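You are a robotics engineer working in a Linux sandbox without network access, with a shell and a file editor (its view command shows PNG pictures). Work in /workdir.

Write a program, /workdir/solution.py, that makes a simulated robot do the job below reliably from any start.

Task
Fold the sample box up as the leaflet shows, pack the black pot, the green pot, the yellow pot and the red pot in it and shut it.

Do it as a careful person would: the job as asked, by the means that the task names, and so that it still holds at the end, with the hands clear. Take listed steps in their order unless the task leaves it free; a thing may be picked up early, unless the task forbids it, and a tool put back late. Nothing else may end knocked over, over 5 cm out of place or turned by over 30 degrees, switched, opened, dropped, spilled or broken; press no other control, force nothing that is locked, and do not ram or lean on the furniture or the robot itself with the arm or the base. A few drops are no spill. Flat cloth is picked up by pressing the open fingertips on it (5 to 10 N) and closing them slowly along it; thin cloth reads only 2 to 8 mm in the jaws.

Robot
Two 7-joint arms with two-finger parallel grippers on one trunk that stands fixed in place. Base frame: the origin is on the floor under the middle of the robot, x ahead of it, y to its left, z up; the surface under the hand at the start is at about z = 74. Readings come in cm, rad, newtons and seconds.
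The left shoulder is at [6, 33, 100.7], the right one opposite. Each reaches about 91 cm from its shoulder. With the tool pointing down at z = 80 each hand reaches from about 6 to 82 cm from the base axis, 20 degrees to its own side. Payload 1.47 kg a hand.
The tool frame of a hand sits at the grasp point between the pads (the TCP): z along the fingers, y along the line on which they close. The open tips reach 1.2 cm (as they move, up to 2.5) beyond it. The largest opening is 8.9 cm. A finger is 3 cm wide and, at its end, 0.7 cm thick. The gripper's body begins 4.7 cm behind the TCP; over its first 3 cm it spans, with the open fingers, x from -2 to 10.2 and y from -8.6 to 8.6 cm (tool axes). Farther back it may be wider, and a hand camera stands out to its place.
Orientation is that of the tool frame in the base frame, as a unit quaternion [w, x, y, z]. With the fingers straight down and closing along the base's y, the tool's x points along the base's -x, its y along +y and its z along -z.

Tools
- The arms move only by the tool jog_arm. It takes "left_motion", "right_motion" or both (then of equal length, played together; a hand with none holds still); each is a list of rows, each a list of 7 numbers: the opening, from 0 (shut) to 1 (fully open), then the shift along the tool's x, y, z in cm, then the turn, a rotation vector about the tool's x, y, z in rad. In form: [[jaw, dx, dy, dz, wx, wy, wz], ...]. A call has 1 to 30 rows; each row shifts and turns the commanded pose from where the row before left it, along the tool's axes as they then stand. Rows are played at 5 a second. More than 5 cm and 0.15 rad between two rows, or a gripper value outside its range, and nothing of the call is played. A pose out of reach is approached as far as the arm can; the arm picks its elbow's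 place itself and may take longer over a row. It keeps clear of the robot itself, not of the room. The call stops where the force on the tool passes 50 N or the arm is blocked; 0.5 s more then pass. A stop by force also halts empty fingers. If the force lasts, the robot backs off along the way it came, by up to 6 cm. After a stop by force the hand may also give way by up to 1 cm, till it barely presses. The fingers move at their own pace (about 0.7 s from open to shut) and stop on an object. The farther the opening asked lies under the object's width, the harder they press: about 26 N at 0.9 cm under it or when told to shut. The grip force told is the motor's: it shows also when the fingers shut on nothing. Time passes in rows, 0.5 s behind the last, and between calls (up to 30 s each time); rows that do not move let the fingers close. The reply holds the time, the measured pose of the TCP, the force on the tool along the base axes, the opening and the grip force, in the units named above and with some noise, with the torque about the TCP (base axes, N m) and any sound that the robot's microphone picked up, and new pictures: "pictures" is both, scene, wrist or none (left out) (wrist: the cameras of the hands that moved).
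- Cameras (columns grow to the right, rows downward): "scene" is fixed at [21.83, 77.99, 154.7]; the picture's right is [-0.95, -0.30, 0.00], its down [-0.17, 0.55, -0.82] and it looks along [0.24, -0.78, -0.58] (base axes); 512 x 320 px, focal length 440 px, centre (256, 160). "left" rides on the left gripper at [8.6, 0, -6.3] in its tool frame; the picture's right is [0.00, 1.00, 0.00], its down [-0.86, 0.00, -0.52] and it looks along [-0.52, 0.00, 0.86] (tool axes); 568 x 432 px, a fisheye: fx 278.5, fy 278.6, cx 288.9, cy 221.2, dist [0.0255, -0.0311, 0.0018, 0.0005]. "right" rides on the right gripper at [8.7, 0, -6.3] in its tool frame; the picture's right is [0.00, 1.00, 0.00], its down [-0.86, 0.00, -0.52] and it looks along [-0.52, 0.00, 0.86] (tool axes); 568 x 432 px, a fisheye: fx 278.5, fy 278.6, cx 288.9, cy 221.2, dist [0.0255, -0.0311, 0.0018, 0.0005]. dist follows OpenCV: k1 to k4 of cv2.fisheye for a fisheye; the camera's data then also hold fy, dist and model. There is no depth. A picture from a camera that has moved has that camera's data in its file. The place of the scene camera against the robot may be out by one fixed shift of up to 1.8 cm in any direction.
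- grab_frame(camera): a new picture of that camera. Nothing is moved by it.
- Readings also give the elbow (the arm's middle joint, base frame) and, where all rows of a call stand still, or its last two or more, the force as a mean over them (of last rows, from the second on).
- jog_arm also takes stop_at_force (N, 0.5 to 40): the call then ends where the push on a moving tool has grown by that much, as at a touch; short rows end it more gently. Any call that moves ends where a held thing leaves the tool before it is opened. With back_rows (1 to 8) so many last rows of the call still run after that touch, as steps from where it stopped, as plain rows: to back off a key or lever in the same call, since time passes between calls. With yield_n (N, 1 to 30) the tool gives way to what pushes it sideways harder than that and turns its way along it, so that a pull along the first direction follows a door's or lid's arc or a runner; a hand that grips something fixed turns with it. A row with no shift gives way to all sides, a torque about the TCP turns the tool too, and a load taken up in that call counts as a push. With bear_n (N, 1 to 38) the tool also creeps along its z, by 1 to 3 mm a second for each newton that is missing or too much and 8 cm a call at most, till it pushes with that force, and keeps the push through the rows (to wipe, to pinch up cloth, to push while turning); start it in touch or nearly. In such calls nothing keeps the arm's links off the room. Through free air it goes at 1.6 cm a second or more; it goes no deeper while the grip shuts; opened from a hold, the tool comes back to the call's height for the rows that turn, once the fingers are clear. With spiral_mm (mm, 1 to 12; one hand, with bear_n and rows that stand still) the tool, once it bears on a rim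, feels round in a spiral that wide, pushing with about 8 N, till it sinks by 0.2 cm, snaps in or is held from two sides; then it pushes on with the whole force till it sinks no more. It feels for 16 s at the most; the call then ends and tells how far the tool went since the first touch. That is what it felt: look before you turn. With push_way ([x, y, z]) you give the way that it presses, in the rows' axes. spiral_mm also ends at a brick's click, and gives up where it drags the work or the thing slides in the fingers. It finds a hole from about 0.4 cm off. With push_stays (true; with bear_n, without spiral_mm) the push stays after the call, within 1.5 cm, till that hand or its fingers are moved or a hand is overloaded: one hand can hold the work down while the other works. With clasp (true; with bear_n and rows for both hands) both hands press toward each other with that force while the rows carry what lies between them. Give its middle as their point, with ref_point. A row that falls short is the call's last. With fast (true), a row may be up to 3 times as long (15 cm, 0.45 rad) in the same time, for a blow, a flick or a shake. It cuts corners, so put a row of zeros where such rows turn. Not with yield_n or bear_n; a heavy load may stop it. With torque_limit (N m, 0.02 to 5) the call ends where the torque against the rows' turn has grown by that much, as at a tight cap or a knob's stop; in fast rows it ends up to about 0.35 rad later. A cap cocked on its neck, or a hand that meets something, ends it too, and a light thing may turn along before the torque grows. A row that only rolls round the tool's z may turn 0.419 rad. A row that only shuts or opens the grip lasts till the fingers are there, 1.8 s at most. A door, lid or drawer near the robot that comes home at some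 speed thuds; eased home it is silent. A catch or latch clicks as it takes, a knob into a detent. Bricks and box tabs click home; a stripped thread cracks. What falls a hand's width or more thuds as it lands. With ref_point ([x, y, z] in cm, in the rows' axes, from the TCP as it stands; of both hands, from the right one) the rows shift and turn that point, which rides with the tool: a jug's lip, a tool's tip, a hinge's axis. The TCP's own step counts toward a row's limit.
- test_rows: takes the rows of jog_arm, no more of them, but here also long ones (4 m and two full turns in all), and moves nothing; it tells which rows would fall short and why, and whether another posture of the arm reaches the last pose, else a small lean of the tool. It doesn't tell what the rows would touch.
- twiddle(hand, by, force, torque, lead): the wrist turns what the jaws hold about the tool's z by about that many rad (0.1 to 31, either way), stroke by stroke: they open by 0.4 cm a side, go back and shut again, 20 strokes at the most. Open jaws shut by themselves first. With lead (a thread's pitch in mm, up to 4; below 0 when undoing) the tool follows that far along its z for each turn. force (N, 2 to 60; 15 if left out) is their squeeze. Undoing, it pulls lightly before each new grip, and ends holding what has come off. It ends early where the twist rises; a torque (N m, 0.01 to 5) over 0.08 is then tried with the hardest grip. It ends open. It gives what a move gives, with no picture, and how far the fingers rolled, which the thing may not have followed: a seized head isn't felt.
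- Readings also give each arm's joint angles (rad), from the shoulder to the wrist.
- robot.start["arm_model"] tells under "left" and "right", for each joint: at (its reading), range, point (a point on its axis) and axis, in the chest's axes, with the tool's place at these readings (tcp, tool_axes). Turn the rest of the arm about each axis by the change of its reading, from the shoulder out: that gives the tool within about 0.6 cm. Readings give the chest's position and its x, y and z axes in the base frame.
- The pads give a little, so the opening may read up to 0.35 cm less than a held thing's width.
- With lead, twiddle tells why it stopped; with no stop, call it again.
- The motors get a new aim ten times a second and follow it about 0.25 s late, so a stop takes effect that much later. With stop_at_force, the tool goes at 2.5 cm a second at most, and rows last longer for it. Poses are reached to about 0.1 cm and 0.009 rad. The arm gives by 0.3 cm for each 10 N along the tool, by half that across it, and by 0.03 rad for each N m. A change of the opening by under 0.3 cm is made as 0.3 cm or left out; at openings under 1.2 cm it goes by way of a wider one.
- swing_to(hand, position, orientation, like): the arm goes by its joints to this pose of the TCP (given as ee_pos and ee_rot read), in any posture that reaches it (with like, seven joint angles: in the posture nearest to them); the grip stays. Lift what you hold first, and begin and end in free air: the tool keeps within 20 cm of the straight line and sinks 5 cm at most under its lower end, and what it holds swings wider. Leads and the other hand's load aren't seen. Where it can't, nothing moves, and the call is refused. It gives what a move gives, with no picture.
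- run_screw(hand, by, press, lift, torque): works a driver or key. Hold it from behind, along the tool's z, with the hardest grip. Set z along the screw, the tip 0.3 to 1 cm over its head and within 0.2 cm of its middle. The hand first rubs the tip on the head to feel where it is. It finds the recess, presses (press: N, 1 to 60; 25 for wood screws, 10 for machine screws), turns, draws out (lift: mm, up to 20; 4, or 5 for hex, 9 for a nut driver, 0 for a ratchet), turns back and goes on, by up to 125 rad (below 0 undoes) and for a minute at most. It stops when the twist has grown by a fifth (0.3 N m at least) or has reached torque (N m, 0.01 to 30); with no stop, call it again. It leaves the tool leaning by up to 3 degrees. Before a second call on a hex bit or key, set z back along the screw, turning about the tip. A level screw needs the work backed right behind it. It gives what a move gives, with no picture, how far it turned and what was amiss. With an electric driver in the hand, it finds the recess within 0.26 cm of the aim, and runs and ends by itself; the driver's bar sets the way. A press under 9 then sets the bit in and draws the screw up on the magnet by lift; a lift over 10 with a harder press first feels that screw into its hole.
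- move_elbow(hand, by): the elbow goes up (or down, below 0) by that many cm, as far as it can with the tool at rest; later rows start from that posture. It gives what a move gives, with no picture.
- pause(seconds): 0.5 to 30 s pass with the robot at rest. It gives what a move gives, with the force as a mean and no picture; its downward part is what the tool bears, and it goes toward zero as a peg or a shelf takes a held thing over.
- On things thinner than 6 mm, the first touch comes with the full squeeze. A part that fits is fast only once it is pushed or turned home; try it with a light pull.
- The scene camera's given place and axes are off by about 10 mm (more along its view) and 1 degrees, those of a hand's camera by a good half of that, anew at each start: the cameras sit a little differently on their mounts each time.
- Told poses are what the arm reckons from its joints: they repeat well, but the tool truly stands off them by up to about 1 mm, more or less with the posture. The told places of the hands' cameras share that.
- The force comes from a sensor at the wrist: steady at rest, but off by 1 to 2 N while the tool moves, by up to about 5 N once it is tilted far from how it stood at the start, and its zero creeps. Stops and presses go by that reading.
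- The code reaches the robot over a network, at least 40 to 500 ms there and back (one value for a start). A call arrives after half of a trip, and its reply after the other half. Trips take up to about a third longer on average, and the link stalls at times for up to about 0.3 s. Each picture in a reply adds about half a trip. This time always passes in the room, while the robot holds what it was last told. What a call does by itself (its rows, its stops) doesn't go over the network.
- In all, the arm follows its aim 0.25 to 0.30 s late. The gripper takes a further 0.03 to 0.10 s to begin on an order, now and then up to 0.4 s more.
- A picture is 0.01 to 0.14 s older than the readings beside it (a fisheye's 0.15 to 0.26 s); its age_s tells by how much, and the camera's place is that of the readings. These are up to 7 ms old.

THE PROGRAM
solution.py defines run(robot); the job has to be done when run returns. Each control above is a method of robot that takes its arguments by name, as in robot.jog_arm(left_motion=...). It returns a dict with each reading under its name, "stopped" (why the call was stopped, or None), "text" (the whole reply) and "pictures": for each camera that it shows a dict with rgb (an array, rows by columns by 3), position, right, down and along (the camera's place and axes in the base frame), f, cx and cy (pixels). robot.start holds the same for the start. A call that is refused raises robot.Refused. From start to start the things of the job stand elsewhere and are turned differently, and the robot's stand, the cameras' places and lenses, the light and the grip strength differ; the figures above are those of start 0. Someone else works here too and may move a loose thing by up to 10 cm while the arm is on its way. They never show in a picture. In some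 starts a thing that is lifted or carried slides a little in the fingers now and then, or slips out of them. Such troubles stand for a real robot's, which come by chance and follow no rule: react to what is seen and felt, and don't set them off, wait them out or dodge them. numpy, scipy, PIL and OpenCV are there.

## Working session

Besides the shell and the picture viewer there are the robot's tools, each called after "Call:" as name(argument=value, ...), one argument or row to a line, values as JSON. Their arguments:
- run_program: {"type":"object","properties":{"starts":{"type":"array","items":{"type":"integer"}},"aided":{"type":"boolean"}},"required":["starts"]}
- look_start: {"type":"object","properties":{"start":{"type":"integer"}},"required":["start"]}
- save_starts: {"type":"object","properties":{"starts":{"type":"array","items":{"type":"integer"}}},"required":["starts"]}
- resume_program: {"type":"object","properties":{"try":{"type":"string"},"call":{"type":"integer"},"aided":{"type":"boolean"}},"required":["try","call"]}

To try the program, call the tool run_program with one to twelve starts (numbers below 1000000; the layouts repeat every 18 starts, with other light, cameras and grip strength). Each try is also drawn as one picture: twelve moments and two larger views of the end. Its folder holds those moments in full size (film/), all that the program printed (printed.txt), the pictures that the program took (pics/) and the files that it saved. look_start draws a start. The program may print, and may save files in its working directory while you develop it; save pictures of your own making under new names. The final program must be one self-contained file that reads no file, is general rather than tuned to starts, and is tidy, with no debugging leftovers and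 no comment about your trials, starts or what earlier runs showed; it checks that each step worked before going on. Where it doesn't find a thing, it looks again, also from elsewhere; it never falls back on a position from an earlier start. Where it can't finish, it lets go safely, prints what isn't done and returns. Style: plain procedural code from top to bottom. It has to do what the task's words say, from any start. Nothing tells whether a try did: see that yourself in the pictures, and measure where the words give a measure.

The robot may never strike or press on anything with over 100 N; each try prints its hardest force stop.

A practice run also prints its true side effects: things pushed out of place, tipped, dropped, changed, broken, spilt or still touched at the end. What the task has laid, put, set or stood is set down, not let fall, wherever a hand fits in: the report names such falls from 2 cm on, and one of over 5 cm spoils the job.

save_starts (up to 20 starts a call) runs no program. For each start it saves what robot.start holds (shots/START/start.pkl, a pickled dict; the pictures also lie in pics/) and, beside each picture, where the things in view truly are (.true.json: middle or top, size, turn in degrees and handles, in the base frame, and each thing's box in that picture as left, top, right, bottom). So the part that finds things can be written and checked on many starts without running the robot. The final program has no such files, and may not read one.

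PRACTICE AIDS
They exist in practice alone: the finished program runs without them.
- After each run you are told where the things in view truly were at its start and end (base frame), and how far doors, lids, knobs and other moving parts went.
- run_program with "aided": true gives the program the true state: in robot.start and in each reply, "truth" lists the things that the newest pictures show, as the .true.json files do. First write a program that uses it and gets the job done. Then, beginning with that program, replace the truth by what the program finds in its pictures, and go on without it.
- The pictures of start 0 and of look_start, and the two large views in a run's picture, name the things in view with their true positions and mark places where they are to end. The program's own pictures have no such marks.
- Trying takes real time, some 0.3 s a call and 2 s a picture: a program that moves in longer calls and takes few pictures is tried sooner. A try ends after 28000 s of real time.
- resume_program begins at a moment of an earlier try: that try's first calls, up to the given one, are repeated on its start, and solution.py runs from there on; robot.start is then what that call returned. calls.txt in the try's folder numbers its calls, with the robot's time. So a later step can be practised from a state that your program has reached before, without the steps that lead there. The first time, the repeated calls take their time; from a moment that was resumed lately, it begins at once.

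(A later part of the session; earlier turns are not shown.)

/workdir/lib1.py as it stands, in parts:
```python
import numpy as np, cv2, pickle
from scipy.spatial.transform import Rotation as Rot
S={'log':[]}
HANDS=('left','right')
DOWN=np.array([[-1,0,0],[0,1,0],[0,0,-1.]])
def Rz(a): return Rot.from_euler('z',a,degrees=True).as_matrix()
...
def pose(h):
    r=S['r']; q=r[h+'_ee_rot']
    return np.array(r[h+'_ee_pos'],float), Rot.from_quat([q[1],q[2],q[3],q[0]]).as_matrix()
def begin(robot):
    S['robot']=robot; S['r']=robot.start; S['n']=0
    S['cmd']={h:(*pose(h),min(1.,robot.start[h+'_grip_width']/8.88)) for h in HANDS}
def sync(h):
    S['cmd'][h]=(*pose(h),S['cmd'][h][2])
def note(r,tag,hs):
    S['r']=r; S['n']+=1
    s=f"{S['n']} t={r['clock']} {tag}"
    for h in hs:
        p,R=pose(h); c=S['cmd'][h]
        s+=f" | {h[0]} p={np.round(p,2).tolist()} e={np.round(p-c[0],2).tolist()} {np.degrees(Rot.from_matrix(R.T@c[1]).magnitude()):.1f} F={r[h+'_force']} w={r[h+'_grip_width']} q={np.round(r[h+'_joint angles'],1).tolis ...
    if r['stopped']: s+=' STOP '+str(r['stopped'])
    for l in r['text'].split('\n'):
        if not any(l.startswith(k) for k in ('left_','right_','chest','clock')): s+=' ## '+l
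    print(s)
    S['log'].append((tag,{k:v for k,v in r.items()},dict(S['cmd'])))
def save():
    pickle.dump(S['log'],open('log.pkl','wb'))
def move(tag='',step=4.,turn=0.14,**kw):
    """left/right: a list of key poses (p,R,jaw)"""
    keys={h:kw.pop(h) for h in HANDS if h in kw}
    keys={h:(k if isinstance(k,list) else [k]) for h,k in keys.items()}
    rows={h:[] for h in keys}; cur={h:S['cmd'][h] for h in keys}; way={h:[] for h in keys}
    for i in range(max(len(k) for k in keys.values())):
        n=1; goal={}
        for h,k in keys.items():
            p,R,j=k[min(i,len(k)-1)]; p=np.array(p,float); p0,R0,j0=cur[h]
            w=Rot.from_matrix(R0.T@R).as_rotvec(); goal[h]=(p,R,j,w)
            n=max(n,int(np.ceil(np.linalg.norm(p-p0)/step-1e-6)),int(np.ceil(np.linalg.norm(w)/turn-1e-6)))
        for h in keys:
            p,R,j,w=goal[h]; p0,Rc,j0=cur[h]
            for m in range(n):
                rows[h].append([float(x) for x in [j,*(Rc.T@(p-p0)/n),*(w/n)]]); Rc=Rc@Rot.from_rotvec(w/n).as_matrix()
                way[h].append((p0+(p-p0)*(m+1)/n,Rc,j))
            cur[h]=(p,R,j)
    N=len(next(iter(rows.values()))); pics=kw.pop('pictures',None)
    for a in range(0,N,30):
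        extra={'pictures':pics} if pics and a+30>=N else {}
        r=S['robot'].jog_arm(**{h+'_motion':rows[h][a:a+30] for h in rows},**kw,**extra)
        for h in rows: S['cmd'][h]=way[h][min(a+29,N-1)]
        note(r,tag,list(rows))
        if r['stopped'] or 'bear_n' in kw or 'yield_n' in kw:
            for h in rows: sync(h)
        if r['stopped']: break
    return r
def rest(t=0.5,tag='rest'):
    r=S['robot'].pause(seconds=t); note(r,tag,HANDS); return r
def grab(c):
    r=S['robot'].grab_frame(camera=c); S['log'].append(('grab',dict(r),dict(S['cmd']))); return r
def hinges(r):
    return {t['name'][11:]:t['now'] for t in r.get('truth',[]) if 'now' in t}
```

View /workdir/tmp/b.png

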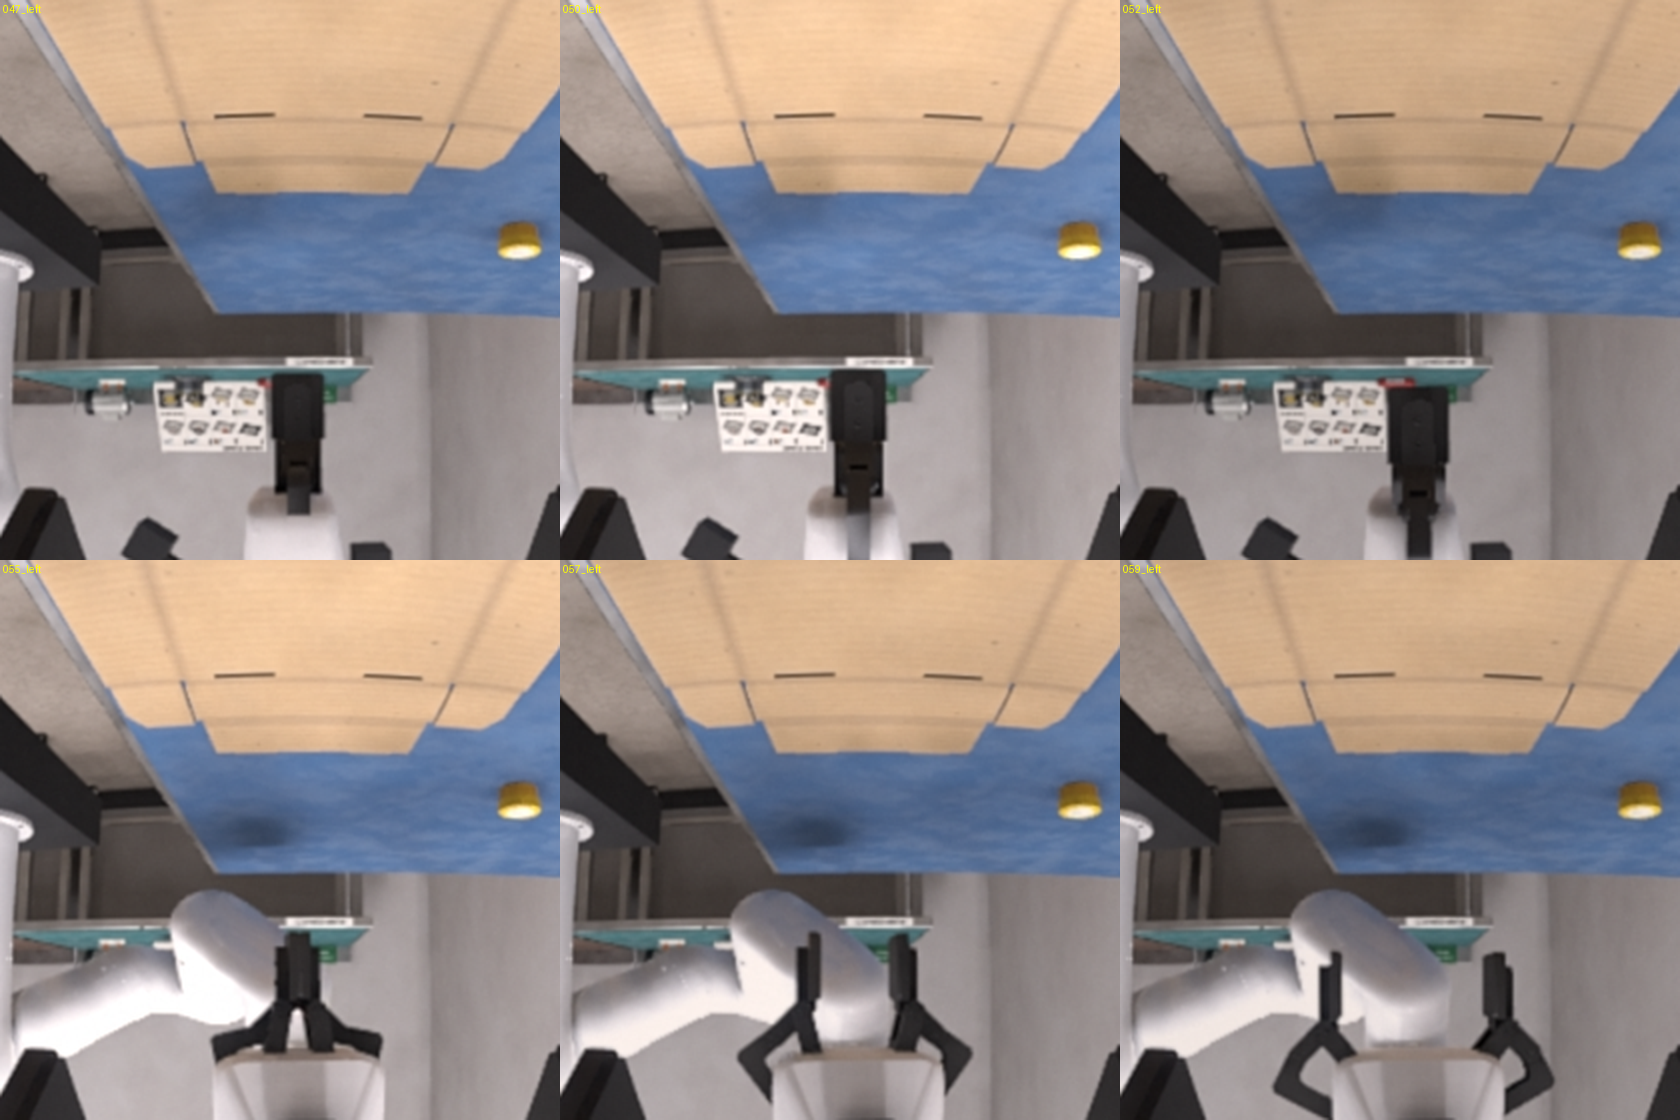

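View /workdir/tmp/a.png

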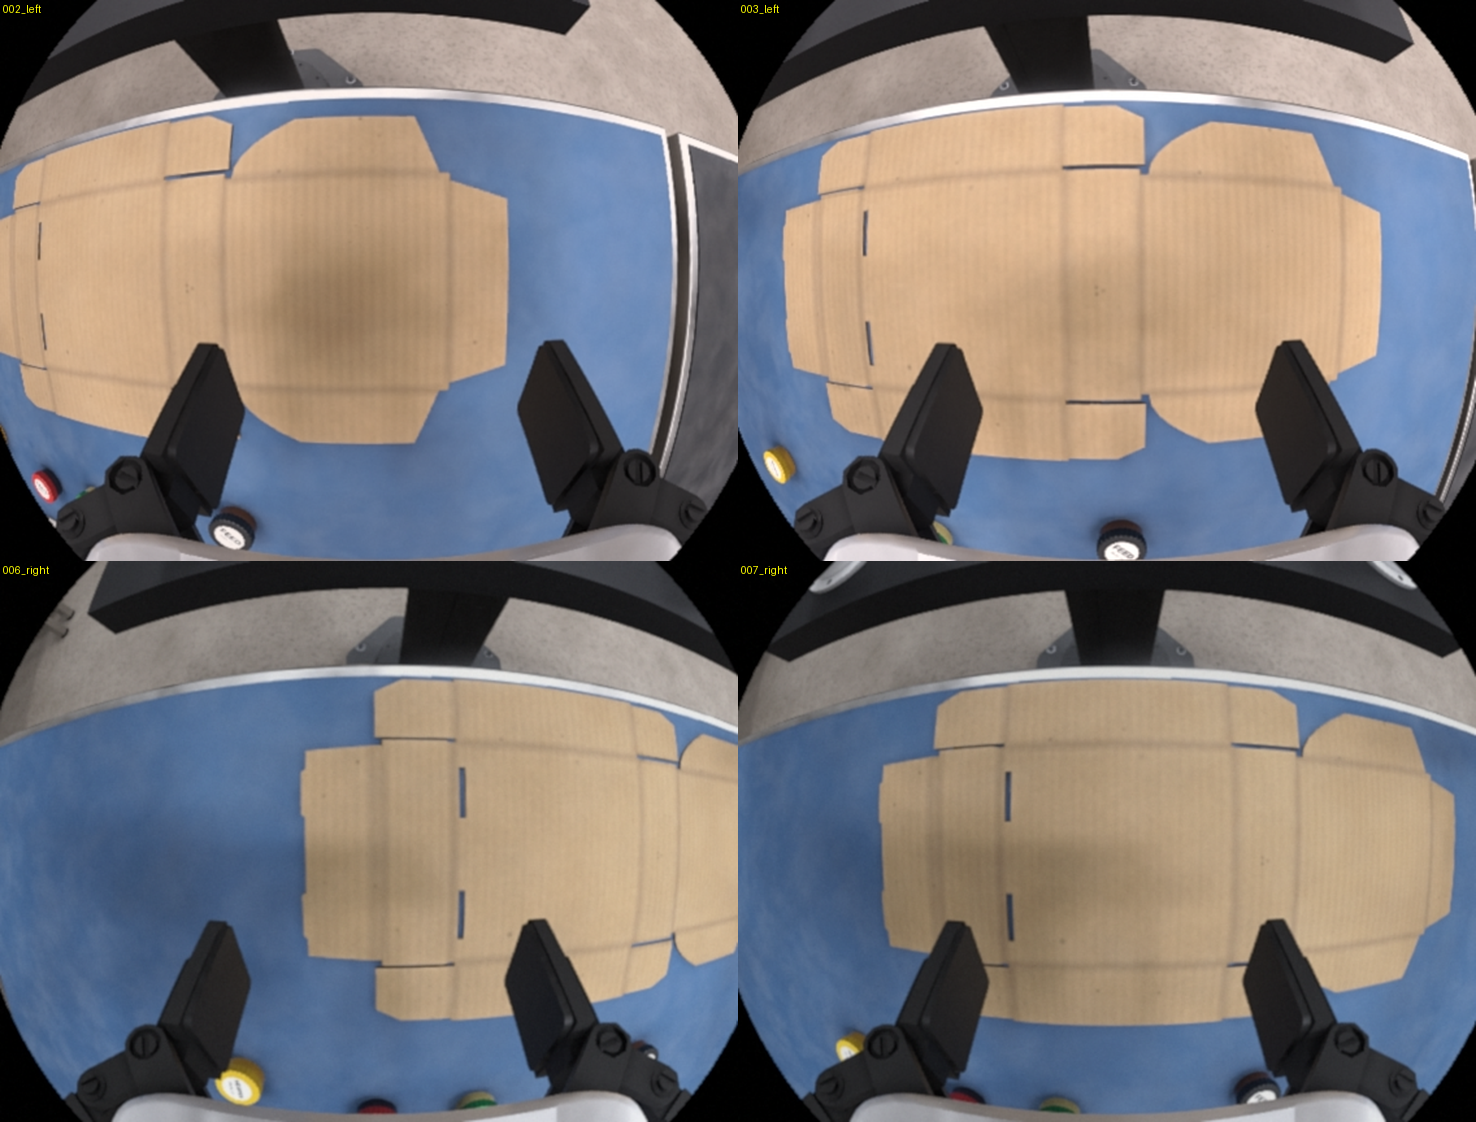

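```bash
cd /workdir; cat > cam.py <<'EOF'
import numpy as np, cv2
def project(c,P):
    P=np.asarray(P,float); d=P-c['position']
    x,y,z=d@c['right'],d@c['down'],d@c['along']
    if c.get('model')=='fisheye':
        r=np.hypot(x,y)+1e-9; t=np.arctan2(r,z); k=c['dist']; t2=t*t
        s=t*(1+t2*(k[0]+t2*(k[1]+t2*(k[2]+t2*k[3]))))/r
        return np.stack([c['cx']+c['f']*s*x,c['cy']+c['fy']*s*y],-1)
    return np.stack([c['cx']+c['f']*x/z,c['cy']+c['f']*y/z],-1)
def rect(c,xs,ys,z,o=(0,0),yaw=0):
    X,Y=np.meshgrid(xs,ys,indexing='ij'); a=np.radians(yaw)
    P=np.stack([o[0]+np.cos(a)*X-np.sin(a)*Y,o[1]+np.sin(a)*X+np.cos(a)*Y,X*0+z],-1)
    uv=project(c,P).astype(np.float32)
    return cv2.remap(c['rgb'],uv[...,0],uv[...,1],cv2.INTER_CUBIC)
EOF
python3 -c "
import pickle,numpy as np,cv2
from cam import *
L=pickle.load(open('runs/003_start6/log.pkl','rb'))
ps=[list(r['pictures'].values())[0] for t,r,c in L if t=='blank']
s=28
xs=np.arange(-15,15,1/s); ys=np.arange(-22,37,1/s)
out=[]
for p in (ps[0],ps[2]):
    im=rect(p,xs,ys,74.25,(43.3,0.1)).copy()
    for x in range(-15,15):
        for y in range(-22,37):
            cv2.circle(im,(int((y+22)*s),int((x+15)*s)),2 if (x%5 or y%5) else 4,(255,0,0),-1)
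    out.append(im)
cv2.imwrite('tmp/a.png',np.vstack(out)[...,::-1])
"
```

```text
(no output)
```

View /workdir/tmp/a.png

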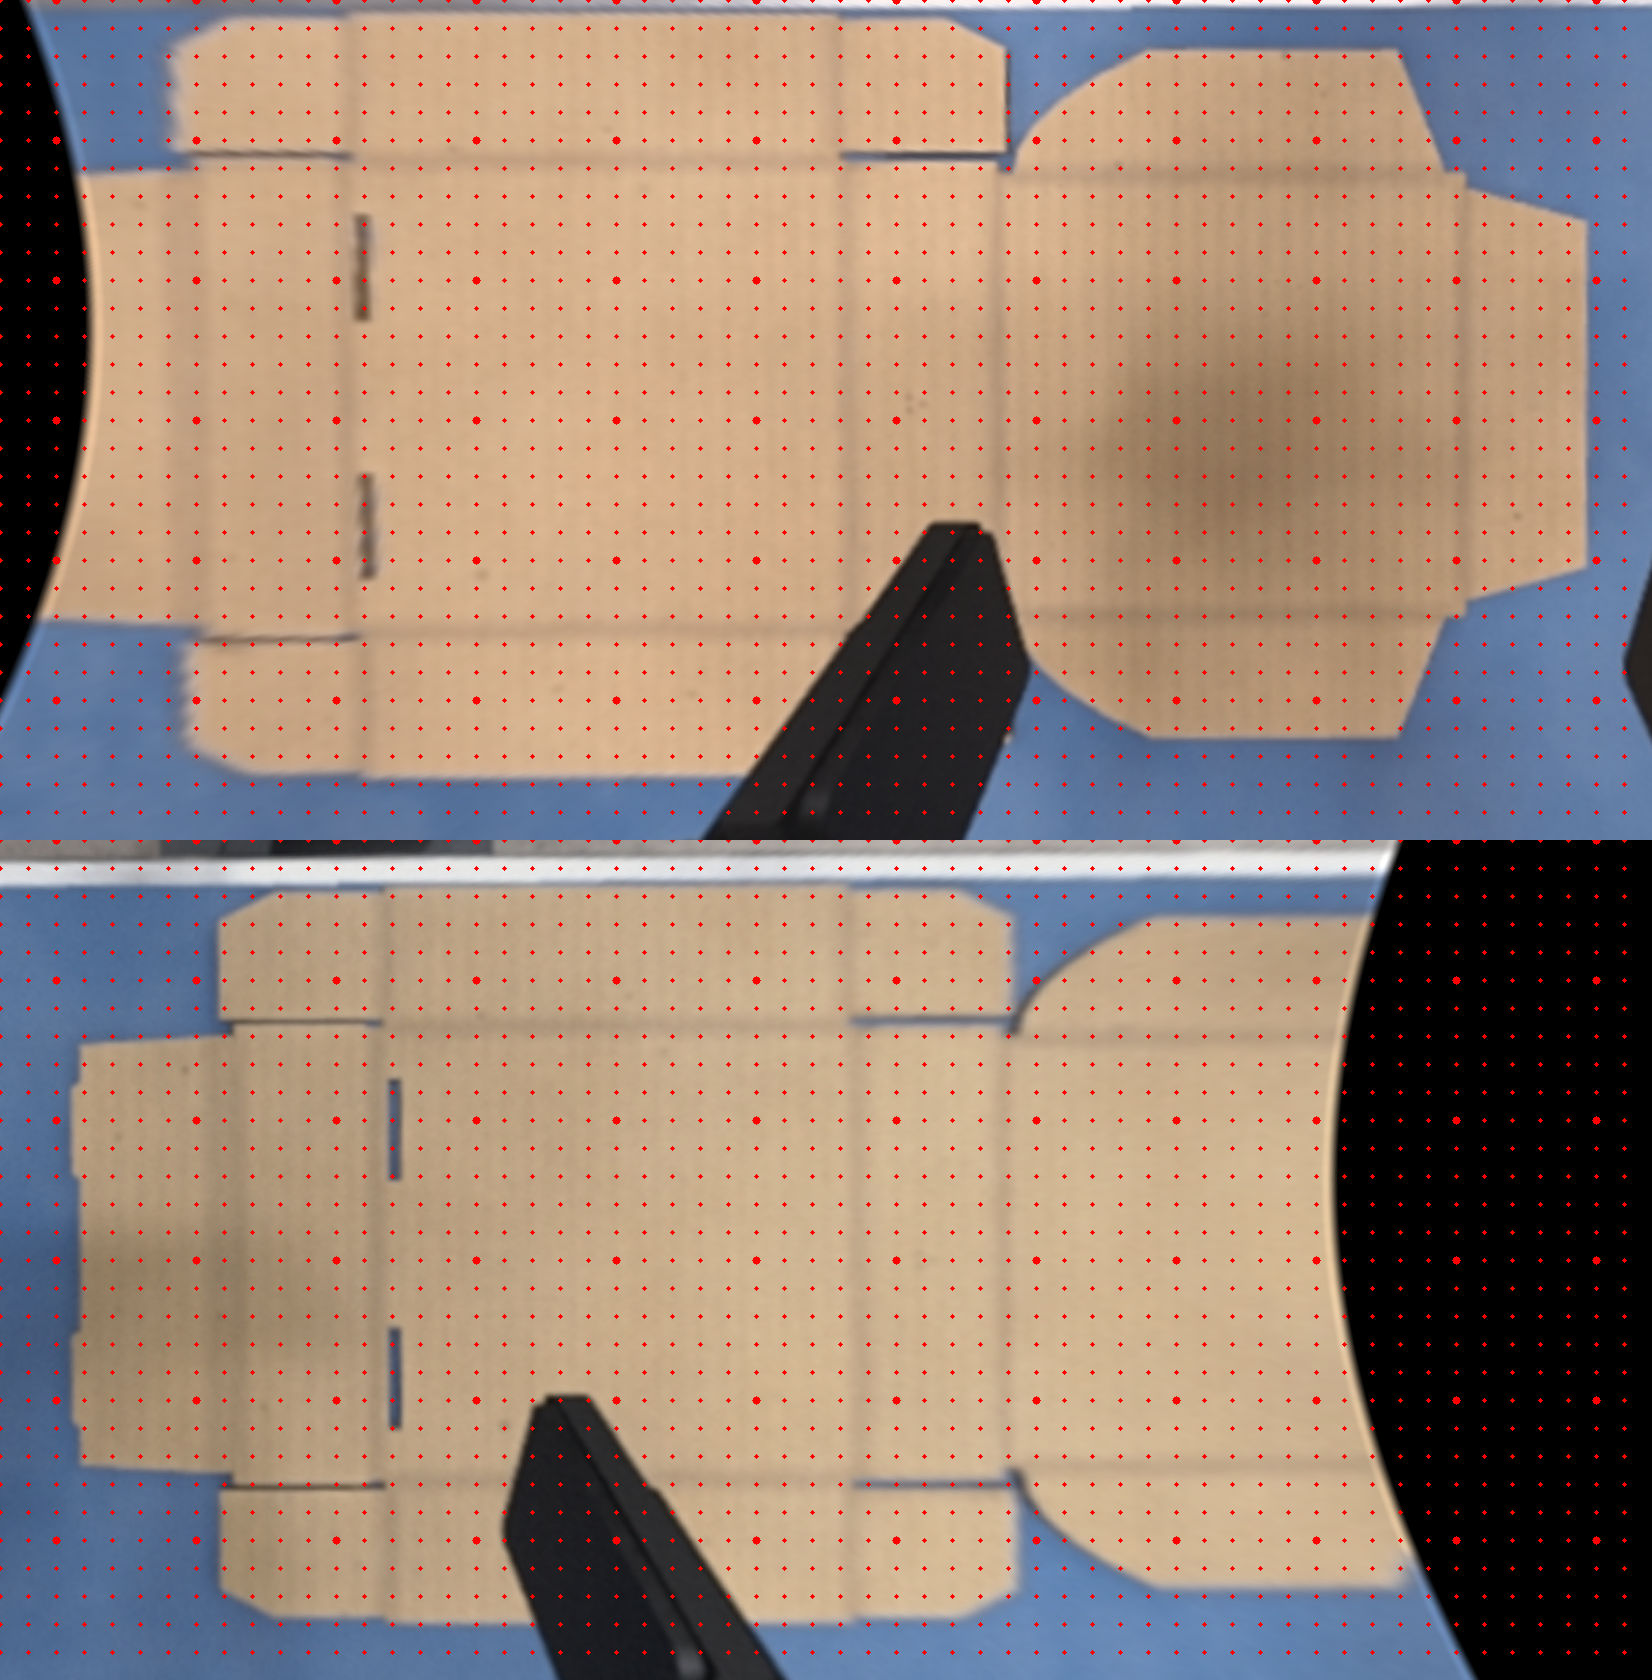

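```bash
cd /workdir; python3 - <<'EOF'
s=open('lib1.py').read()
s=s.replace("""        if not any(l.startswith(k) for k in ('left_','right_','chest','clock')): s+=' ## '+l""","""        if not any(l.startswith(k) for k in ('left_','right_','chest','clock','stopped in')) and 'joints allow' not in l: s+=' ## '+l""")
s=s.replace("""s+=' STOP '+str(r['stopped'])""","""s+=' STOP '+str(r['stopped'])[11:80]""")
s=s.replace("""p={np.round(p,2).tolist()} e=""","""tip={np.round(tip(h),2).tolist()} e=""")
s=s.replace("""    print(s)
""","""    if r.get('truth'): s+=' '+state(r)
    print(s)
""")
s=s.replace("S['robot']=robot;","S['O']=np.zeros(3); S['B']=np.eye(3); S['side']=1; S['robot']=robot;")
s+='''
AB={'right side':'sR','left side':'sL','right front ear':'eRF','left front ear':'eLF','right back ear':'eRB','left back ear':'eLB','front wall':'fw','wall top':'wt','inner wall':'iw','back wall':'bw','lid':'lid','lid flap':'flap','right lid wing':'wR','left lid wing':'wL'}
def state(r):
    H=hinges(r); s=' '.join(f'{a}={H[n]:.0f}' for n,a in AB.items() if n in H and abs(H[n])>0.7)
    for t in r['truth']:
        if t['name']=='sample box': s+=f" box={np.round(S['B'].T@(np.array(t['centre'])-S['O']),1).tolist()},{t['yaw']},{t['tilt']}"
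    return s
def set_frame(x,y,yaw):
    side=1 if np.cos(np.radians(yaw))>0 else -1
    S['side']=side; S['O']=np.array([x,y,74.]); S['B']=Rz(yaw)@np.diag([side,1,1])
    S['L'],S['F']=HANDS if side>0 else HANDS[::-1]
def truth_frame(r):
    for t in r['truth']:
        if t['name']=='sample box': set_frame(*t['centre'][:2],t['yaw'])
def reach(j): return 2.52-5.5+np.sqrt(5.5**2-((j*8.89-1.8)/2)**2)
def tip(h):
    p,R=pose(h); return S['B'].T@(p+R[:,2]*reach(min(1,S['r'][h+'_grip_width']/8.89))-S['O'])
def ori(cam,lx=0,ly=0):
    """camera azimuth; the hand leans by lx, ly degrees toward +x, +y"""
    v=np.array([-ly,lx,0.]); return Rot.from_rotvec(v,degrees=True).as_matrix()@Rz(cam+180)@DOWN
def at(p,R,j=0.,off=(0,0,0)):
    """pose that puts the point off (tool axes, from the middle of the tips) at p (box frame)"""
    t=np.array(p,float)-R@(np.array(off,float)+[0,0,reach(j)])
    return (S['O']+S['B']@t,S['B']@R@np.diag([1,S['side'],1]),j)
def swing(h,k,like,tag='swing'):
    q=Rot.from_matrix(k[1]).as_quat()
    r=S['robot'].swing_to(hand=h,position=[float(x) for x in k[0]],orientation=[float(x) for x in (q[3],*q[:3])],like=[float(x) for x in like])
    S['cmd'][h]=(k[0],k[1],S['cmd'][h][2]); note(r,tag,[h]); return r
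def mv(tag,L=None,F=None,**kw):
    if L is not None: kw[S['L']]=L
    if F is not None: kw[S['F']]=F
    return move(tag,**kw)
def look(*cams):
    for c in cams:
        r=grab(S.get(c,c)); print('   look',c,state(r) if r.get('truth') else '')
def sd(a): return np.sin(np.radians(a))
def cd(a): return np.cos(np.radians(a))
'''
open('lib1.py','w').write(s)
EOF
cat lib1.py > solution.py; cat >> solution.py <<'EOF'
def run(robot):
  try:
    begin(robot); truth_frame(robot.start); L,F=S['L'],S['F']
    Q=[-0.2,0.1,0.6,2.0,0,1.0,1.6]
    swing(L,at([0,14,25],ori(90),1),Q); swing(F,at([10,-14,25],ori(-90),1),Q)
    RH=ori(90,0,20)
    mv('over',L=at([0,11,1.5],RH,1),F=at([15.5,-3,2],ori(-90),0))
    mv('touch',L=at([0,11,-.5],RH,1),step=.2,stop_at_force=3)
    mv('bear',L=[S['cmd'][L]]*5,bear_n=12,push_stays=True,pictures='wrist')
    mv('touch',F=at([15.5,-3,-1],ori(-90),0),step=.2,stop_at_force=3)
    z=tip(F)[2]+.05
    mv('up',F=at([15.5,-3,z],ori(-90),0))
    mv('edge',F=at([12.5,-3,z],ori(-90),0),step=.1,stop_at_force=3)
    x=tip(F)[0]
    for a in (5,10,20,30,40,50):
        mv(f'arc{a}',F=at([x-5*(1-cd(a))-.05-.004*a,-3,z+5*sd(a)],ori(-90),0),step=.3)
        rest(); look('L')
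    for xx in (11,10,9.1):
        mv('sweep',F=at([xx,-3,3.2],ori(-90),0),step=.5); rest(); look('L')
    mv('back',F=at([14,-3,3.2],ori(-90),0),step=.5); look('L'); rest(3); look('L')
    for xx in (8,7,6,5):
        mv('sweep',F=at([xx,-3,2.7],ori(-90),0),step=.5); rest(); look('L')
        mv('back',F=at([14,-3,2.7],ori(-90),0),step=.5); look('L'); rest(3); look('L')
  finally: save()
EOF
```

```text
(no output)
```

Call:
run_program(
  starts=[6],
  aided=true,
)

```text
start 6: the program ran to its end; ended at 110 s after 67 calls; force stops 0; side effects: sb box back is still touched; picture: runs/004_start6/film.png
truly, at the start (base frame, cm): sample box middle [43.3, 0.1, 74.1], turned 0.0 degrees; black pot middle [64.6, 12.4, 75.2], turned 44.0 degrees; sample box inside top [43.3, 0.3, 74.3], turned 0.0 degrees; green pot middle [66.7, -5.2, 75.2], turned 45.0 degrees; yellow pot middle [63.0, -26.1, 75.2], turned 1.0 degrees; red pot middle [66.8, -14.3, 75.2], turned 59.0 degrees; sample box inner wall middle [43.3, -16.9, 74.1], turned to -0.0 degrees (shut 90.0, open 0.0); sample box wall top middle [43.3, -14.0, 74.1], turned to -0.0 degrees (shut 90.0, open 0.0); sample box front wall middle [43.3, -11.1, 74.1], turned to -0.0 degrees (shut 90.0, open 0.0); sample box left front ear middle [32.6, -11.1, 74.1], turned to -0.0 degrees (shut 90.0, open 0.0); sample box right front ear middle [54.0, -11.2, 74.1], turned to -0.0 degrees (shut 90.0, open 0.0); sample box left back ear middle [32.6, 11.3, 74.1], turned to 0.0 degrees (shut 90.0, open 0.0); sample box back wall middle [43.3, 11.3, 74.1], turned to -0.0 degrees (shut 90.0, open 0.0); sample box left lid wing middle [33.7, 22.4, 74.1], turned to 0.0 degrees (shut 90.0, open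 0.0); sample box lid middle [43.4, 22.0, 74.1], turned to 0.0 degrees (shut 90.0, open 0.0); sample box left side middle [32.6, 0.1, 74.1], turned to -0.0 degrees (shut 90.0, open 0.0)
truly, at the end (base frame, cm): sample box middle [43.3, 0.1, 74.1], turned 0.0 degrees; black pot middle [64.6, 12.4, 75.2], turned 44.0 degrees; sample box inside top [43.3, 0.2, 74.3], turned 0.0 degrees; green pot middle [66.7, -5.2, 75.2], turned 45.0 degrees; yellow pot middle [63.0, -26.1, 75.2], turned 1.0 degrees; red pot middle [66.8, -14.3, 75.2], turned 59.0 degrees; sample box back wall middle [43.4, 11.3, 74.1], turned to -0.0 degrees (shut 90.0, open 0.0); sample box right side middle [54.1, 0.0, 74.2], turned to 0.0 degrees (shut 90.0, open 0.0); sample box right front ear middle [54.0, -11.2, 74.2], turned to 0.0 degrees (shut 90.0, open 0.0); sample box lid middle [43.4, 22.0, 74.2], turned to 0.2 degrees (shut 90.0, open 0.0); sample box left back ear middle [32.7, 11.3, 74.2], turned to 0.0 degrees (shut 90.0, open 0.0); sample box right back ear middle [54.1, 11.2, 74.2], turned to 0.0 degrees (shut 90.0, open 0.0); sample box left lid wing middle [33.7, 22.4, 74.2], turned to 0.0 degrees (shut 90.0, open 0.0); sample box right lid wing middle [53.1, 22.3, 74.2], turned to 0.0 degrees (shut 90.0, open 0.0); sample box left side middle [32.6, 0.1, 74.2], turned to 0.0 degrees (shut 90.0, open 0.0); sample box front wall middle [43.3, -11.2, 74.2], turned to -0.0 degrees (shut 90.0, open 0.0)
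truly, parts that move: sample box inner wall turns from 90 (shut) to 0 (open) degrees: -0 at the start, -0 to -0 on the way, -0 at the end; sample box wall top turns from 90 (shut) to 0 (open) degrees: -0 at the start, -0 to -0 on the way, -0 at the end; sample box front wall turns from 90 (shut) to 0 (open) degrees: -0 at the start, -0 to -0 on the way, -0 at the end; sample box left front ear turns from 90 (shut) to 0 (open) degrees: -0 at the start, -0 to -0 on the way, -0 at the end; sample box right front ear turns from 90 (shut) to 0 (open) degrees: -0 at the start, -0 to -0 on the way, 0 at the end; sample box left back ear turns from 90 (shut) to 0 (open) degrees: 0 at the start, 0 to 0 on the way, 0 at the end; sample box back wall turns from 90 (shut) to 0 (open) degrees: -0 at the start, -0 to -0 on the way, -0 at the end; sample box left lid wing turns from 90 (shut) to 0 (open) degrees: 0 at the start, 0 to 0 on the way, 0 at the end
35 t=77.8 back | r tip=[14.07, -3.08, 2.4] e=[0.07, -0.08, -0.3] 0.1 F=[-0.1, -0.2, 0.6] w=0.0 q=[0.4, 0.6, 0.2, 1.7, -0.2, 0.8, 2.2]  box=[0.0, 0.0, 0.1],0.0,0
   look L  box=[0.0, 0.0, 0.1],0.0,0
36 t=81.7 rest | l tip=[0.11, 10.91, 0.82] e=[0.07, -0.1, 0.0] 0.2 F=[-2.1, 3.1, 11.3] w=8.97 q=[-0.1, 0.3, 0.6, 2.5, 0.5, 0.3, 1.5] | r tip=[14.14, -3.08, 2.43] e=[0.14, -0.08, -0.27] 0.1 F=[0.3, 0.1, 0.9] w=0.0 q=[0.4, 0.6, 0.2, 1.7, -0.2, 0.8, 2.2]  box=[0.0, 0.0, 0.1],0.0,0
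   look L  box=[0.0, 0.0, 0.1],0.0,0
37 t=86.0 sweep | r tip=[6.11, -3.03, 2.38] e=[0.11, -0.03, -0.32] 0.2 F=[0.4, 0.3, 0.6] w=0.0 q=[0.4, 0.5, 0.2, 2.0, -0.1, 0.7, 2.3]  box=[0.0, 0.0, 0.1],0.0,0
38 t=87.2 rest | l tip=[0.11, 10.91, 0.82] e=[0.07, -0.1, 0.0] 0.2 F=[-1.9, 3.2, 11.2] w=8.97 q=[-0.1, 0.3, 0.6, 2.5, 0.5, 0.3, 1.5] | r tip=[6.13, -3.05, 2.36] e=[0.13, -0.05, -0.34] 0.1 F=[0.1, 0.2, 0.5] w=0.0 q=[0.4, 0.5, 0.2, 2.0, -0.1, 0.7, 2.3]  box=[0.0, 0.0, 0.1],0.0,0
   look L  box=[0.0, 0.0, 0.1],0.0,0
39 t=91.3 back | r tip=[14.13, -3.07, 2.43] e=[0.13, -0.07, -0.27] 0.1 F=[0.1, 0.0, 0.6] w=0.0 q=[0.4, 0.6, 0.2, 1.7, -0.2, 0.8, 2.2]  box=[0.0, 0.0, 0.1],0.0,0
   look L  box=[0.0, 0.0, 0.1],0.0,0
40 t=95.3 rest | l tip=[0.11, 10.9, 0.82] e=[0.07, -0.11, 0.0] 0.2 F=[-2.1, 2.9, 11.2] w=8.97 q=[-0.1, 0.3, 0.6, 2.5, 0.5, 0.3, 1.5] | r tip=[14.11, -3.03, 2.44] e=[0.11, -0.03, -0.26] 0.1 F=[0.1, 0.0, 0.5] w=0.0 q=[0.4, 0.6, 0.2, 1.7, -0.2, 0.8, 2.2]  box=[0.0, 0.0, 0.1],0.0,0
   look L  box=[0.0, 0.0, 0.1],0.0,0
41 t=99.9 sweep | r tip=[5.07, -3.02, 2.4] e=[0.07, -0.02, -0.3] 0.1 F=[0.1, 0.0, 0.6] w=0.0 q=[0.4, 0.4, 0.2, 2.0, -0.2, 0.7, 2.3]  box=[0.0, 0.0, 0.1],0.0,0
42 t=101.0 rest | l tip=[0.13, 10.88, 0.82] e=[0.09, -0.13, 0.0] 0.2 F=[-1.9, 2.8, 11.1] w=8.97 q=[-0.1, 0.3, 0.6, 2.5, 0.5, 0.3, 1.5] | r tip=[5.08, -3.04, 2.37] e=[0.08, -0.04, -0.33] 0.1 F=[0.3, -0.1, 1.0] w=0.0 q=[0.4, 0.4, 0.2, 2.0, -0.1, 0.7, 2.3]  box=[0.0, 0.0, 0.1],0.0,0
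   look L  box=[0.0, 0.0, 0.1],0.0,0
43 t=105.6 back | r tip=[14.14, -3.01, 2.41] e=[0.14, -0.01, -0.29] 0.1 F=[0.5, -0.5, 0.7] w=0.0 q=[0.4, 0.6, 0.2, 1.7, -0.1, 0.8, 2.2]  box=[0.0, 0.0, 0.1],0.0,0
   look L  box=[0.0, 0.0, 0.1],0.0,0
44 t=109.5 rest | l tip=[0.13, 10.88, 0.82] e=[0.09, -0.13, 0.0] 0.2 F=[-1.9, 2.5, 11.1] w=8.97 q=[-0.1, 0.3, 0.6, 2.5, 0.5, 0.3, 1.5] | r tip=[14.12, -3.02, 2.42] e=[0.12, -0.02, -0.28] 0.1 F=[0.2, -0.3, 0.7] w=0.0 q=[0.4, 0.6, 0.2, 1.7, -0.1, 0.8, 2.2]  box=[0.0, 0.0, 0.1],0.0,0
   look L  box=[0.0, 0.0, 0.1],0.0,0
```

```bash
cd /workdir; cat > pr.sh <<'EOF'
#!/bin/bash
# pr.sh run [from] [to]
d=$(ls -d runs/$(printf %03d $1)_* | head -1)
sed -n "${2:-1},${3:-\$}p" $d/printed.txt | sed -E 's/ q=\[[^]]*\]//g; s/, /,/g; s/\| l [^|]*\| r/| r/' | cut -c1-${W:-230}
EOF
chmod +x pr.sh; ./pr.sh 4
```

```text
1 t=5.7 swing | l tip=[-0.01,14.0,24.96] e=[-0.01,0.0,-0.04] 0.2 F=[0.0,0.1,0.2] w=8.89  box=[0.0,0.0,0.1],0.0,0
2 t=11.5 swing | r tip=[10.01,-14.02,24.99] e=[0.01,-0.02,-0.01] 0.2 F=[-0.1,0.0,0.3] w=8.89  box=[0.0,0.0,0.1],0.0,0
3 t=13.8 over | r tip=[15.54,-3.0,1.96] e=[0.05,0.0,-0.04] 0.3 F=[-0.3,0.1,0.5] w=0.0  box=[0.0,0.0,0.1],0.0,0
4 t=15.5 touch | l tip=[0.01,11.04,0.91] e=[0.01,0.04,1.41] 0.1 F=[-0.3,0.3,0.7] w=8.89 STOP row 5 (left hand): the force on the tool changed by as much as was as  box=[0.0,0.0,0.2],0.0,0
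5 t=17.2 bear | l tip=[0.04,11.0,0.82] e=[0.03,-0.04,-0.09] 0.2 F=[-3.0,4.2,10.3] w=8.93  box=[0.0,0.0,0.1],0.0,0
6 t=20.5 touch | r tip=[15.5,-3.02,-0.01] e=[0.0,-0.02,0.99] 0.2 F=[-0.3,-0.1,1.0] w=0.0 STOP row 13 (right hand): the force on the tool changed by as much as was   box=[0.0,0.0,0.1],0.0,0
7 t=21.4 up | r tip=[15.5,-3.0,-0.01] e=[0.0,0.0,-0.05] 0.2 F=[0.2,0.3,0.6] w=0.0  box=[0.0,0.0,0.1],0.0,0
8 t=26.4 edge | r tip=[13.59,-2.97,0.28] e=[1.1,0.03,0.24] 0.3 F=[-1.1,-0.6,3.0] w=0.0 STOP row 22 (right hand): the force on the tool changed by as much as was   box=[0.0,0.0,0.1],0.0,0
9 t=27.4 arc5 | r tip=[13.55,-3.05,0.28] e=[0.05,-0.05,-0.2] 0.2 F=[-1.4,-0.7,2.7] w=0.0  box=[0.0,0.0,0.1],0.0,0
10 t=28.6 rest | r tip=[13.62,-3.03,0.27] e=[0.12,-0.04,-0.21] 0.2 F=[-1.2,-0.1,2.4] w=0.0  box=[0.0,0.0,0.1],0.0,0
   look L  box=[0.0,0.0,0.1],0.0,0
11 t=30.0 arc10 | r tip=[13.48,-3.06,0.72] e=[0.06,-0.06,-0.19] 0.1 F=[0.1,-0.2,0.4] w=0.0  box=[0.0,0.0,0.1],0.0,0
12 t=31.2 rest | r tip=[13.49,-3.06,0.73] e=[0.07,-0.06,-0.18] 0.1 F=[0.5,-0.3,0.5] w=0.0  box=[0.0,0.0,0.1],0.0,0
   look L  box=[0.0,0.0,0.1],0.0,0
13 t=32.8 arc20 | r tip=[13.22,-3.01,1.54] e=[0.06,-0.01,-0.21] 0.1 F=[0.1,0.0,0.4] w=0.0  box=[0.0,0.0,0.1],0.0,0
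14 t=33.9 rest | r tip=[13.24,-3.03,1.52] e=[0.08,-0.03,-0.23] 0.1 F=[0.2,0.1,0.1] w=0.0  box=[0.0,0.0,0.1],0.0,0
   look L  box=[0.0,0.0,0.1],0.0,0
15 t=35.5 arc30 | r tip=[12.84,-3.04,2.31] e=[0.09,-0.04,-0.23] 0.1 F=[0.3,-0.3,-0.1] w=0.0  box=[0.0,0.0,0.1],0.0,0
16 t=36.7 rest | r tip=[12.86,-3.04,2.3] e=[0.11,-0.04,-0.24] 0.1 F=[0.4,-0.3,0.1] w=0.0  box=[0.0,0.0,0.1],0.0,0
   look L  box=[0.0,0.0,0.1],0.0,0
17 t=38.3 arc40 | r tip=[12.28,-3.02,2.96] e=[0.07,-0.02,-0.29] 0.2 F=[0.6,0.0,1.0] w=0.0  box=[0.0,0.0,0.1],0.0,0
18 t=39.4 rest | r tip=[12.29,-3.03,3.0] e=[0.08,-0.03,-0.25] 0.2 F=[0.5,0.0,0.6] w=0.0  box=[0.0,0.0,0.1],0.0,0
   look L  box=[0.0,0.0,0.1],0.0,0
19 t=41.2 arc50 | r tip=[11.62,-3.03,3.59] e=[0.07,-0.03,-0.28] 0.2 F=[0.6,-0.3,0.3] w=0.0  box=[0.0,0.0,0.1],0.0,0
20 t=42.4 rest | r tip=[11.64,-3.04,3.59] e=[0.09,-0.04,-0.28] 0.2 F=[0.6,-0.4,0.4] w=0.0  box=[0.0,0.0,0.1],0.0,0
   look L  box=[0.0,0.0,0.1],0.0,0
21 t=43.7 sweep | r tip=[11.1,-3.08,2.93] e=[0.09,-0.08,-0.27] 0.2 F=[0.4,-0.1,0.7] w=0.0  box=[0.0,0.0,0.1],0.0,0
22 t=44.9 rest | r tip=[11.11,-3.07,2.95] e=[0.11,-0.07,-0.25] 0.2 F=[0.3,0.0,0.7] w=0.0  box=[0.0,0.0,0.1],0.0,0
   look L  box=[0.0,0.0,0.1],0.0,0
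23 t=46.3 sweep | r tip=[10.09,-3.02,2.95] e=[0.09,-0.02,-0.25] 0.2 F=[0.1,-0.1,0.5] w=0.0  box=[0.0,0.0,0.1],0.0,0
24 t=47.5 rest | r tip=[10.09,-3.04,2.92] e=[0.09,-0.04,-0.28] 0.2 F=[0.3,0.0,0.5] w=0.0  box=[0.0,0.0,0.1],0.0,0
   look L  box=[0.0,0.0,0.1],0.0,0
25 t=48.9 sweep | r tip=[9.15,-3.03,2.99] e=[0.05,-0.03,-0.21] 0.2 F=[0.1,-0.2,0.3] w=0.0  box=[0.0,0.0,0.1],0.0,0
26 t=50.0 rest | r tip=[9.16,-3.05,2.97] e=[0.06,-0.05,-0.23] 0.1 F=[0.3,-0.3,0.3] w=0.0  box=[0.0,0.0,0.1],0.0,0
   look L  box=[0.0,0.0,0.1],0.0,0
27 t=53.0 back | r tip=[14.07,-3.09,2.92] e=[0.07,-0.09,-0.28] 0.1 F=[0.3,-0.3,1.0] w=0.0  box=[0.0,0.0,0.1],0.0,0
   look L  box=[0.0,0.0,0.1],0.0,0
28 t=57.0 rest | r tip=[14.05,-3.08,2.93] e=[0.05,-0.08,-0.27] 0.1 F=[0.2,-0.4,0.7] w=0.0  box=[0.0,0.0,0.1],0.0,0
   look L  box=[0.0,0.0,0.1],0.0,0
29 t=60.5 sweep | r tip=[8.1,-3.02,2.4] e=[0.1,-0.02,-0.3] 0.2 F=[0.3,0.1,0.5] w=0.0  box=[0.0,0.0,0.1],0.0,0
30 t=61.7 rest | r tip=[8.13,-3.03,2.38] e=[0.13,-0.03,-0.32] 0.2 F=[0.4,0.2,0.8] w=0.0  box=[0.0,0.0,0.1],0.0,0
   look L  box=[0.0,0.0,0.1],0.0,0
31 t=65.1 back | r tip=[14.14,-3.06,2.47] e=[0.14,-0.06,-0.23] 0.2 F=[0.2,-0.2,0.8] w=0.0  box=[0.0,0.0,0.1],0.0,0
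   look L  box=[0.0,0.0,0.1],0.0,0
32 t=69.0 rest | r tip=[14.13,-3.05,2.43] e=[0.13,-0.05,-0.27] 0.1 F=[0.1,-0.3,0.8] w=0.0  box=[0.0,0.0,0.1],0.0,0
   look L  box=[0.0,0.0,0.1],0.0,0
33 t=72.8 sweep | r tip=[7.08,-3.06,2.33] e=[0.07,-0.06,-0.37] 0.2 F=[0.3,-0.4,0.8] w=0.0  box=[0.0,0.0,0.1],0.0,0
34 t=74.0 rest | r tip=[7.12,-3.06,2.39] e=[0.12,-0.06,-0.31] 0.1 F=[0.1,-0.1,0.6] w=0.0  box=[0.0,0.0,0.1],0.0,0
   look L  box=[0.0,0.0,0.1],0.0,0
35 t=77.8 back | r tip=[14.07,-3.08,2.4] e=[0.07,-0.08,-0.3] 0.1 F=[-0.1,-0.2,0.6] w=0.0  box=[0.0,0.0,0.1],0.0,0
   look L  box=[0.0,0.0,0.1],0.0,0
36 t=81.7 rest | r tip=[14.14,-3.08,2.43] e=[0.14,-0.08,-0.27] 0.1 F=[0.3,0.1,0.9] w=0.0  box=[0.0,0.0,0.1],0.0,0
   look L  box=[0.0,0.0,0.1],0.0,0
37 t=86.0 sweep | r tip=[6.11,-3.03,2.38] e=[0.11,-0.03,-0.32] 0.2 F=[0.4,0.3,0.6] w=0.0  box=[0.0,0.0,0.1],0.0,0
38 t=87.2 rest | r tip=[6.13,-3.05,2.36] e=[0.13,-0.05,-0.34] 0.1 F=[0.1,0.2,0.5] w=0.0  box=[0.0,0.0,0.1],0.0,0
   look L  box=[0.0,0.0,0.1],0.0,0
39 t=91.3 back | r tip=[14.13,-3.07,2.43] e=[0.13,-0.07,-0.27] 0.1 F=[0.1,0.0,0.6] w=0.0  box=[0.0,0.0,0.1],0.0,0
   look L  box=[0.0,0.0,0.1],0.0,0
40 t=95.3 rest | r tip=[14.11,-3.03,2.44] e=[0.11,-0.03,-0.26] 0.1 F=[0.1,0.0,0.5] w=0.0  box=[0.0,0.0,0.1],0.0,0
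   look L  box=[0.0,0.0,0.1],0.0,0
41 t=99.9 sweep | r tip=[5.07,-3.02,2.4] e=[0.07,-0.02,-0.3] 0.1 F=[0.1,0.0,0.6] w=0.0  box=[0.0,0.0,0.1],0.0,0
42 t=101.0 rest | r tip=[5.08,-3.04,2.37] e=[0.08,-0.04,-0.33] 0.1 F=[0.3,-0.1,1.0] w=0.0  box=[0.0,0.0,0.1],0.0,0
   look L  box=[0.0,0.0,0.1],0.0,0
43 t=105.6 back | r tip=[14.14,-3.01,2.41] e=[0.14,-0.01,-0.29] 0.1 F=[0.5,-0.5,0.7] w=0.0  box=[0.0,0.0,0.1],0.0,0
   look L  box=[0.0,0.0,0.1],0.0,0
44 t=109.5 rest | r tip=[14.12,-3.02,2.42] e=[0.12,-0.02,-0.28] 0.1 F=[0.2,-0.3,0.7] w=0.0  box=[0.0,0.0,0.1],0.0,0
   look L  box=[0.0,0.0,0.1],0.0,0
```

```bash
cd /workdir; python3 - <<'EOF'
s=open('lib1.py').read()
s=s.replace("""        for h in rows: S['cmd'][h]=way[h][min(a+29,N-1)]
        note(r,tag,list(rows))
        if r['stopped'] or 'bear_n' in kw or 'yield_n' in kw:
            for h in rows: sync(h)
""","""        S['r']=r; m=re.search(r'in row (\\d+)',r['stopped'] or '')
        for h in rows:
            before=S['cmd'][h]; S['cmd'][h]=way[h][min(a+29,N-1)]
            if m and 'as far along' in r['stopped']:
                k=a+int(m.group(1))-1; A=way[h][k-1] if k>a else before; Bk=way[h][k]; d=Bk[0]-A[0]
                if d@d>1e-8:
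                    u=(pose(h)[0]-A[0])@d/(d@d)
                    S['cmd'][h]=(A[0]+u*d,A[1]@Rot.from_rotvec(u*Rot.from_matrix(A[1].T@Bk[1]).as_rotvec()).as_matrix(),Bk[2])
                else: S['cmd'][h]=Bk
            elif r['stopped'] or 'bear_n' in kw or 'yield_n' in kw: sync(h)
        note(r,tag,list(rows))
""")
s=s.replace("import numpy as np, cv2, pickle","import numpy as np, cv2, pickle, re")
s=s.replace("note(r,tag,HANDS); return r","note(r,tag,[S.get('last','right')]); return r")
s=s.replace("    N=len(next","    S['last']=list(keys)[-1]; N=len(next")
s=s.replace("if r.get('truth'): s+=' '+state(r)","if r.get('truth') and r.get('pictures'): s+=' '+state(r)")
s=s.replace("def save():\n    pickle.dump(S['log'],open('log.pkl','wb'))","def save():\n    pickle.dump(S['log'],open('log.pkl','wb')); open('out.txt','w').write('\\n'.join(S['out']))")
s=s.replace("S={'log':[]}","S={'log':[],'out':[]}\ndef print(*a): S['out'].append(' '.join(str(x) for x in a))")
open('lib1.py','w').write(s)
EOF
sed -i 's/printed.txt/out.txt/' pr.sh
cat lib1.py > solution.py; cat >> solution.py <<'EOF'
def run(robot):
  try:
    begin(robot); truth_frame(robot.start); L,F=S['L'],S['F']
    Q=[-0.2,0.1,0.6,2.0,0,1.0,1.6]
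    swing(L,at([0,24,25],ori(90),1),Q); swing(F,at([5,-30,25],ori(-90),1),Q)
    def probe(j,lx,ly,off,y=-30):
        R=ori(-90,lx,ly)
        mv('over',F=at([5,y,1.8],R,j,off)); 
        mv('touch',F=at([5,y,-1],R,j,off),step=.2,stop_at_force=2.5)
        p,Rm=pose(F); t=tip(F)+S['B'].T@Rm@np.array(off)
        print('RES',j,lx,ly,round(t[2],3),np.round(Rm[2],3),S['r'][F+'_force'])
        mv('up',F=at([5,y,2.5],R,j,off))
    for lx in (0,5,10,20,30,45,55): probe(0,lx,0,(0,0,0))
    for ly in (0,-5,-10,-20,-30,-45,10,20,30,45): probe(0,0,ly,(0,0,0))
    for lx,ly in ((30,30),(30,-30)): probe(0,lx,ly,(0,0,0))
    mv('up',F=at([5,-30,5],ori(-90),1))
    for lx in (0,5,10,20,30,45): probe(1,lx,0,(0,-4.445,0))
  finally: save()
EOF
```

```text
(no output)
```

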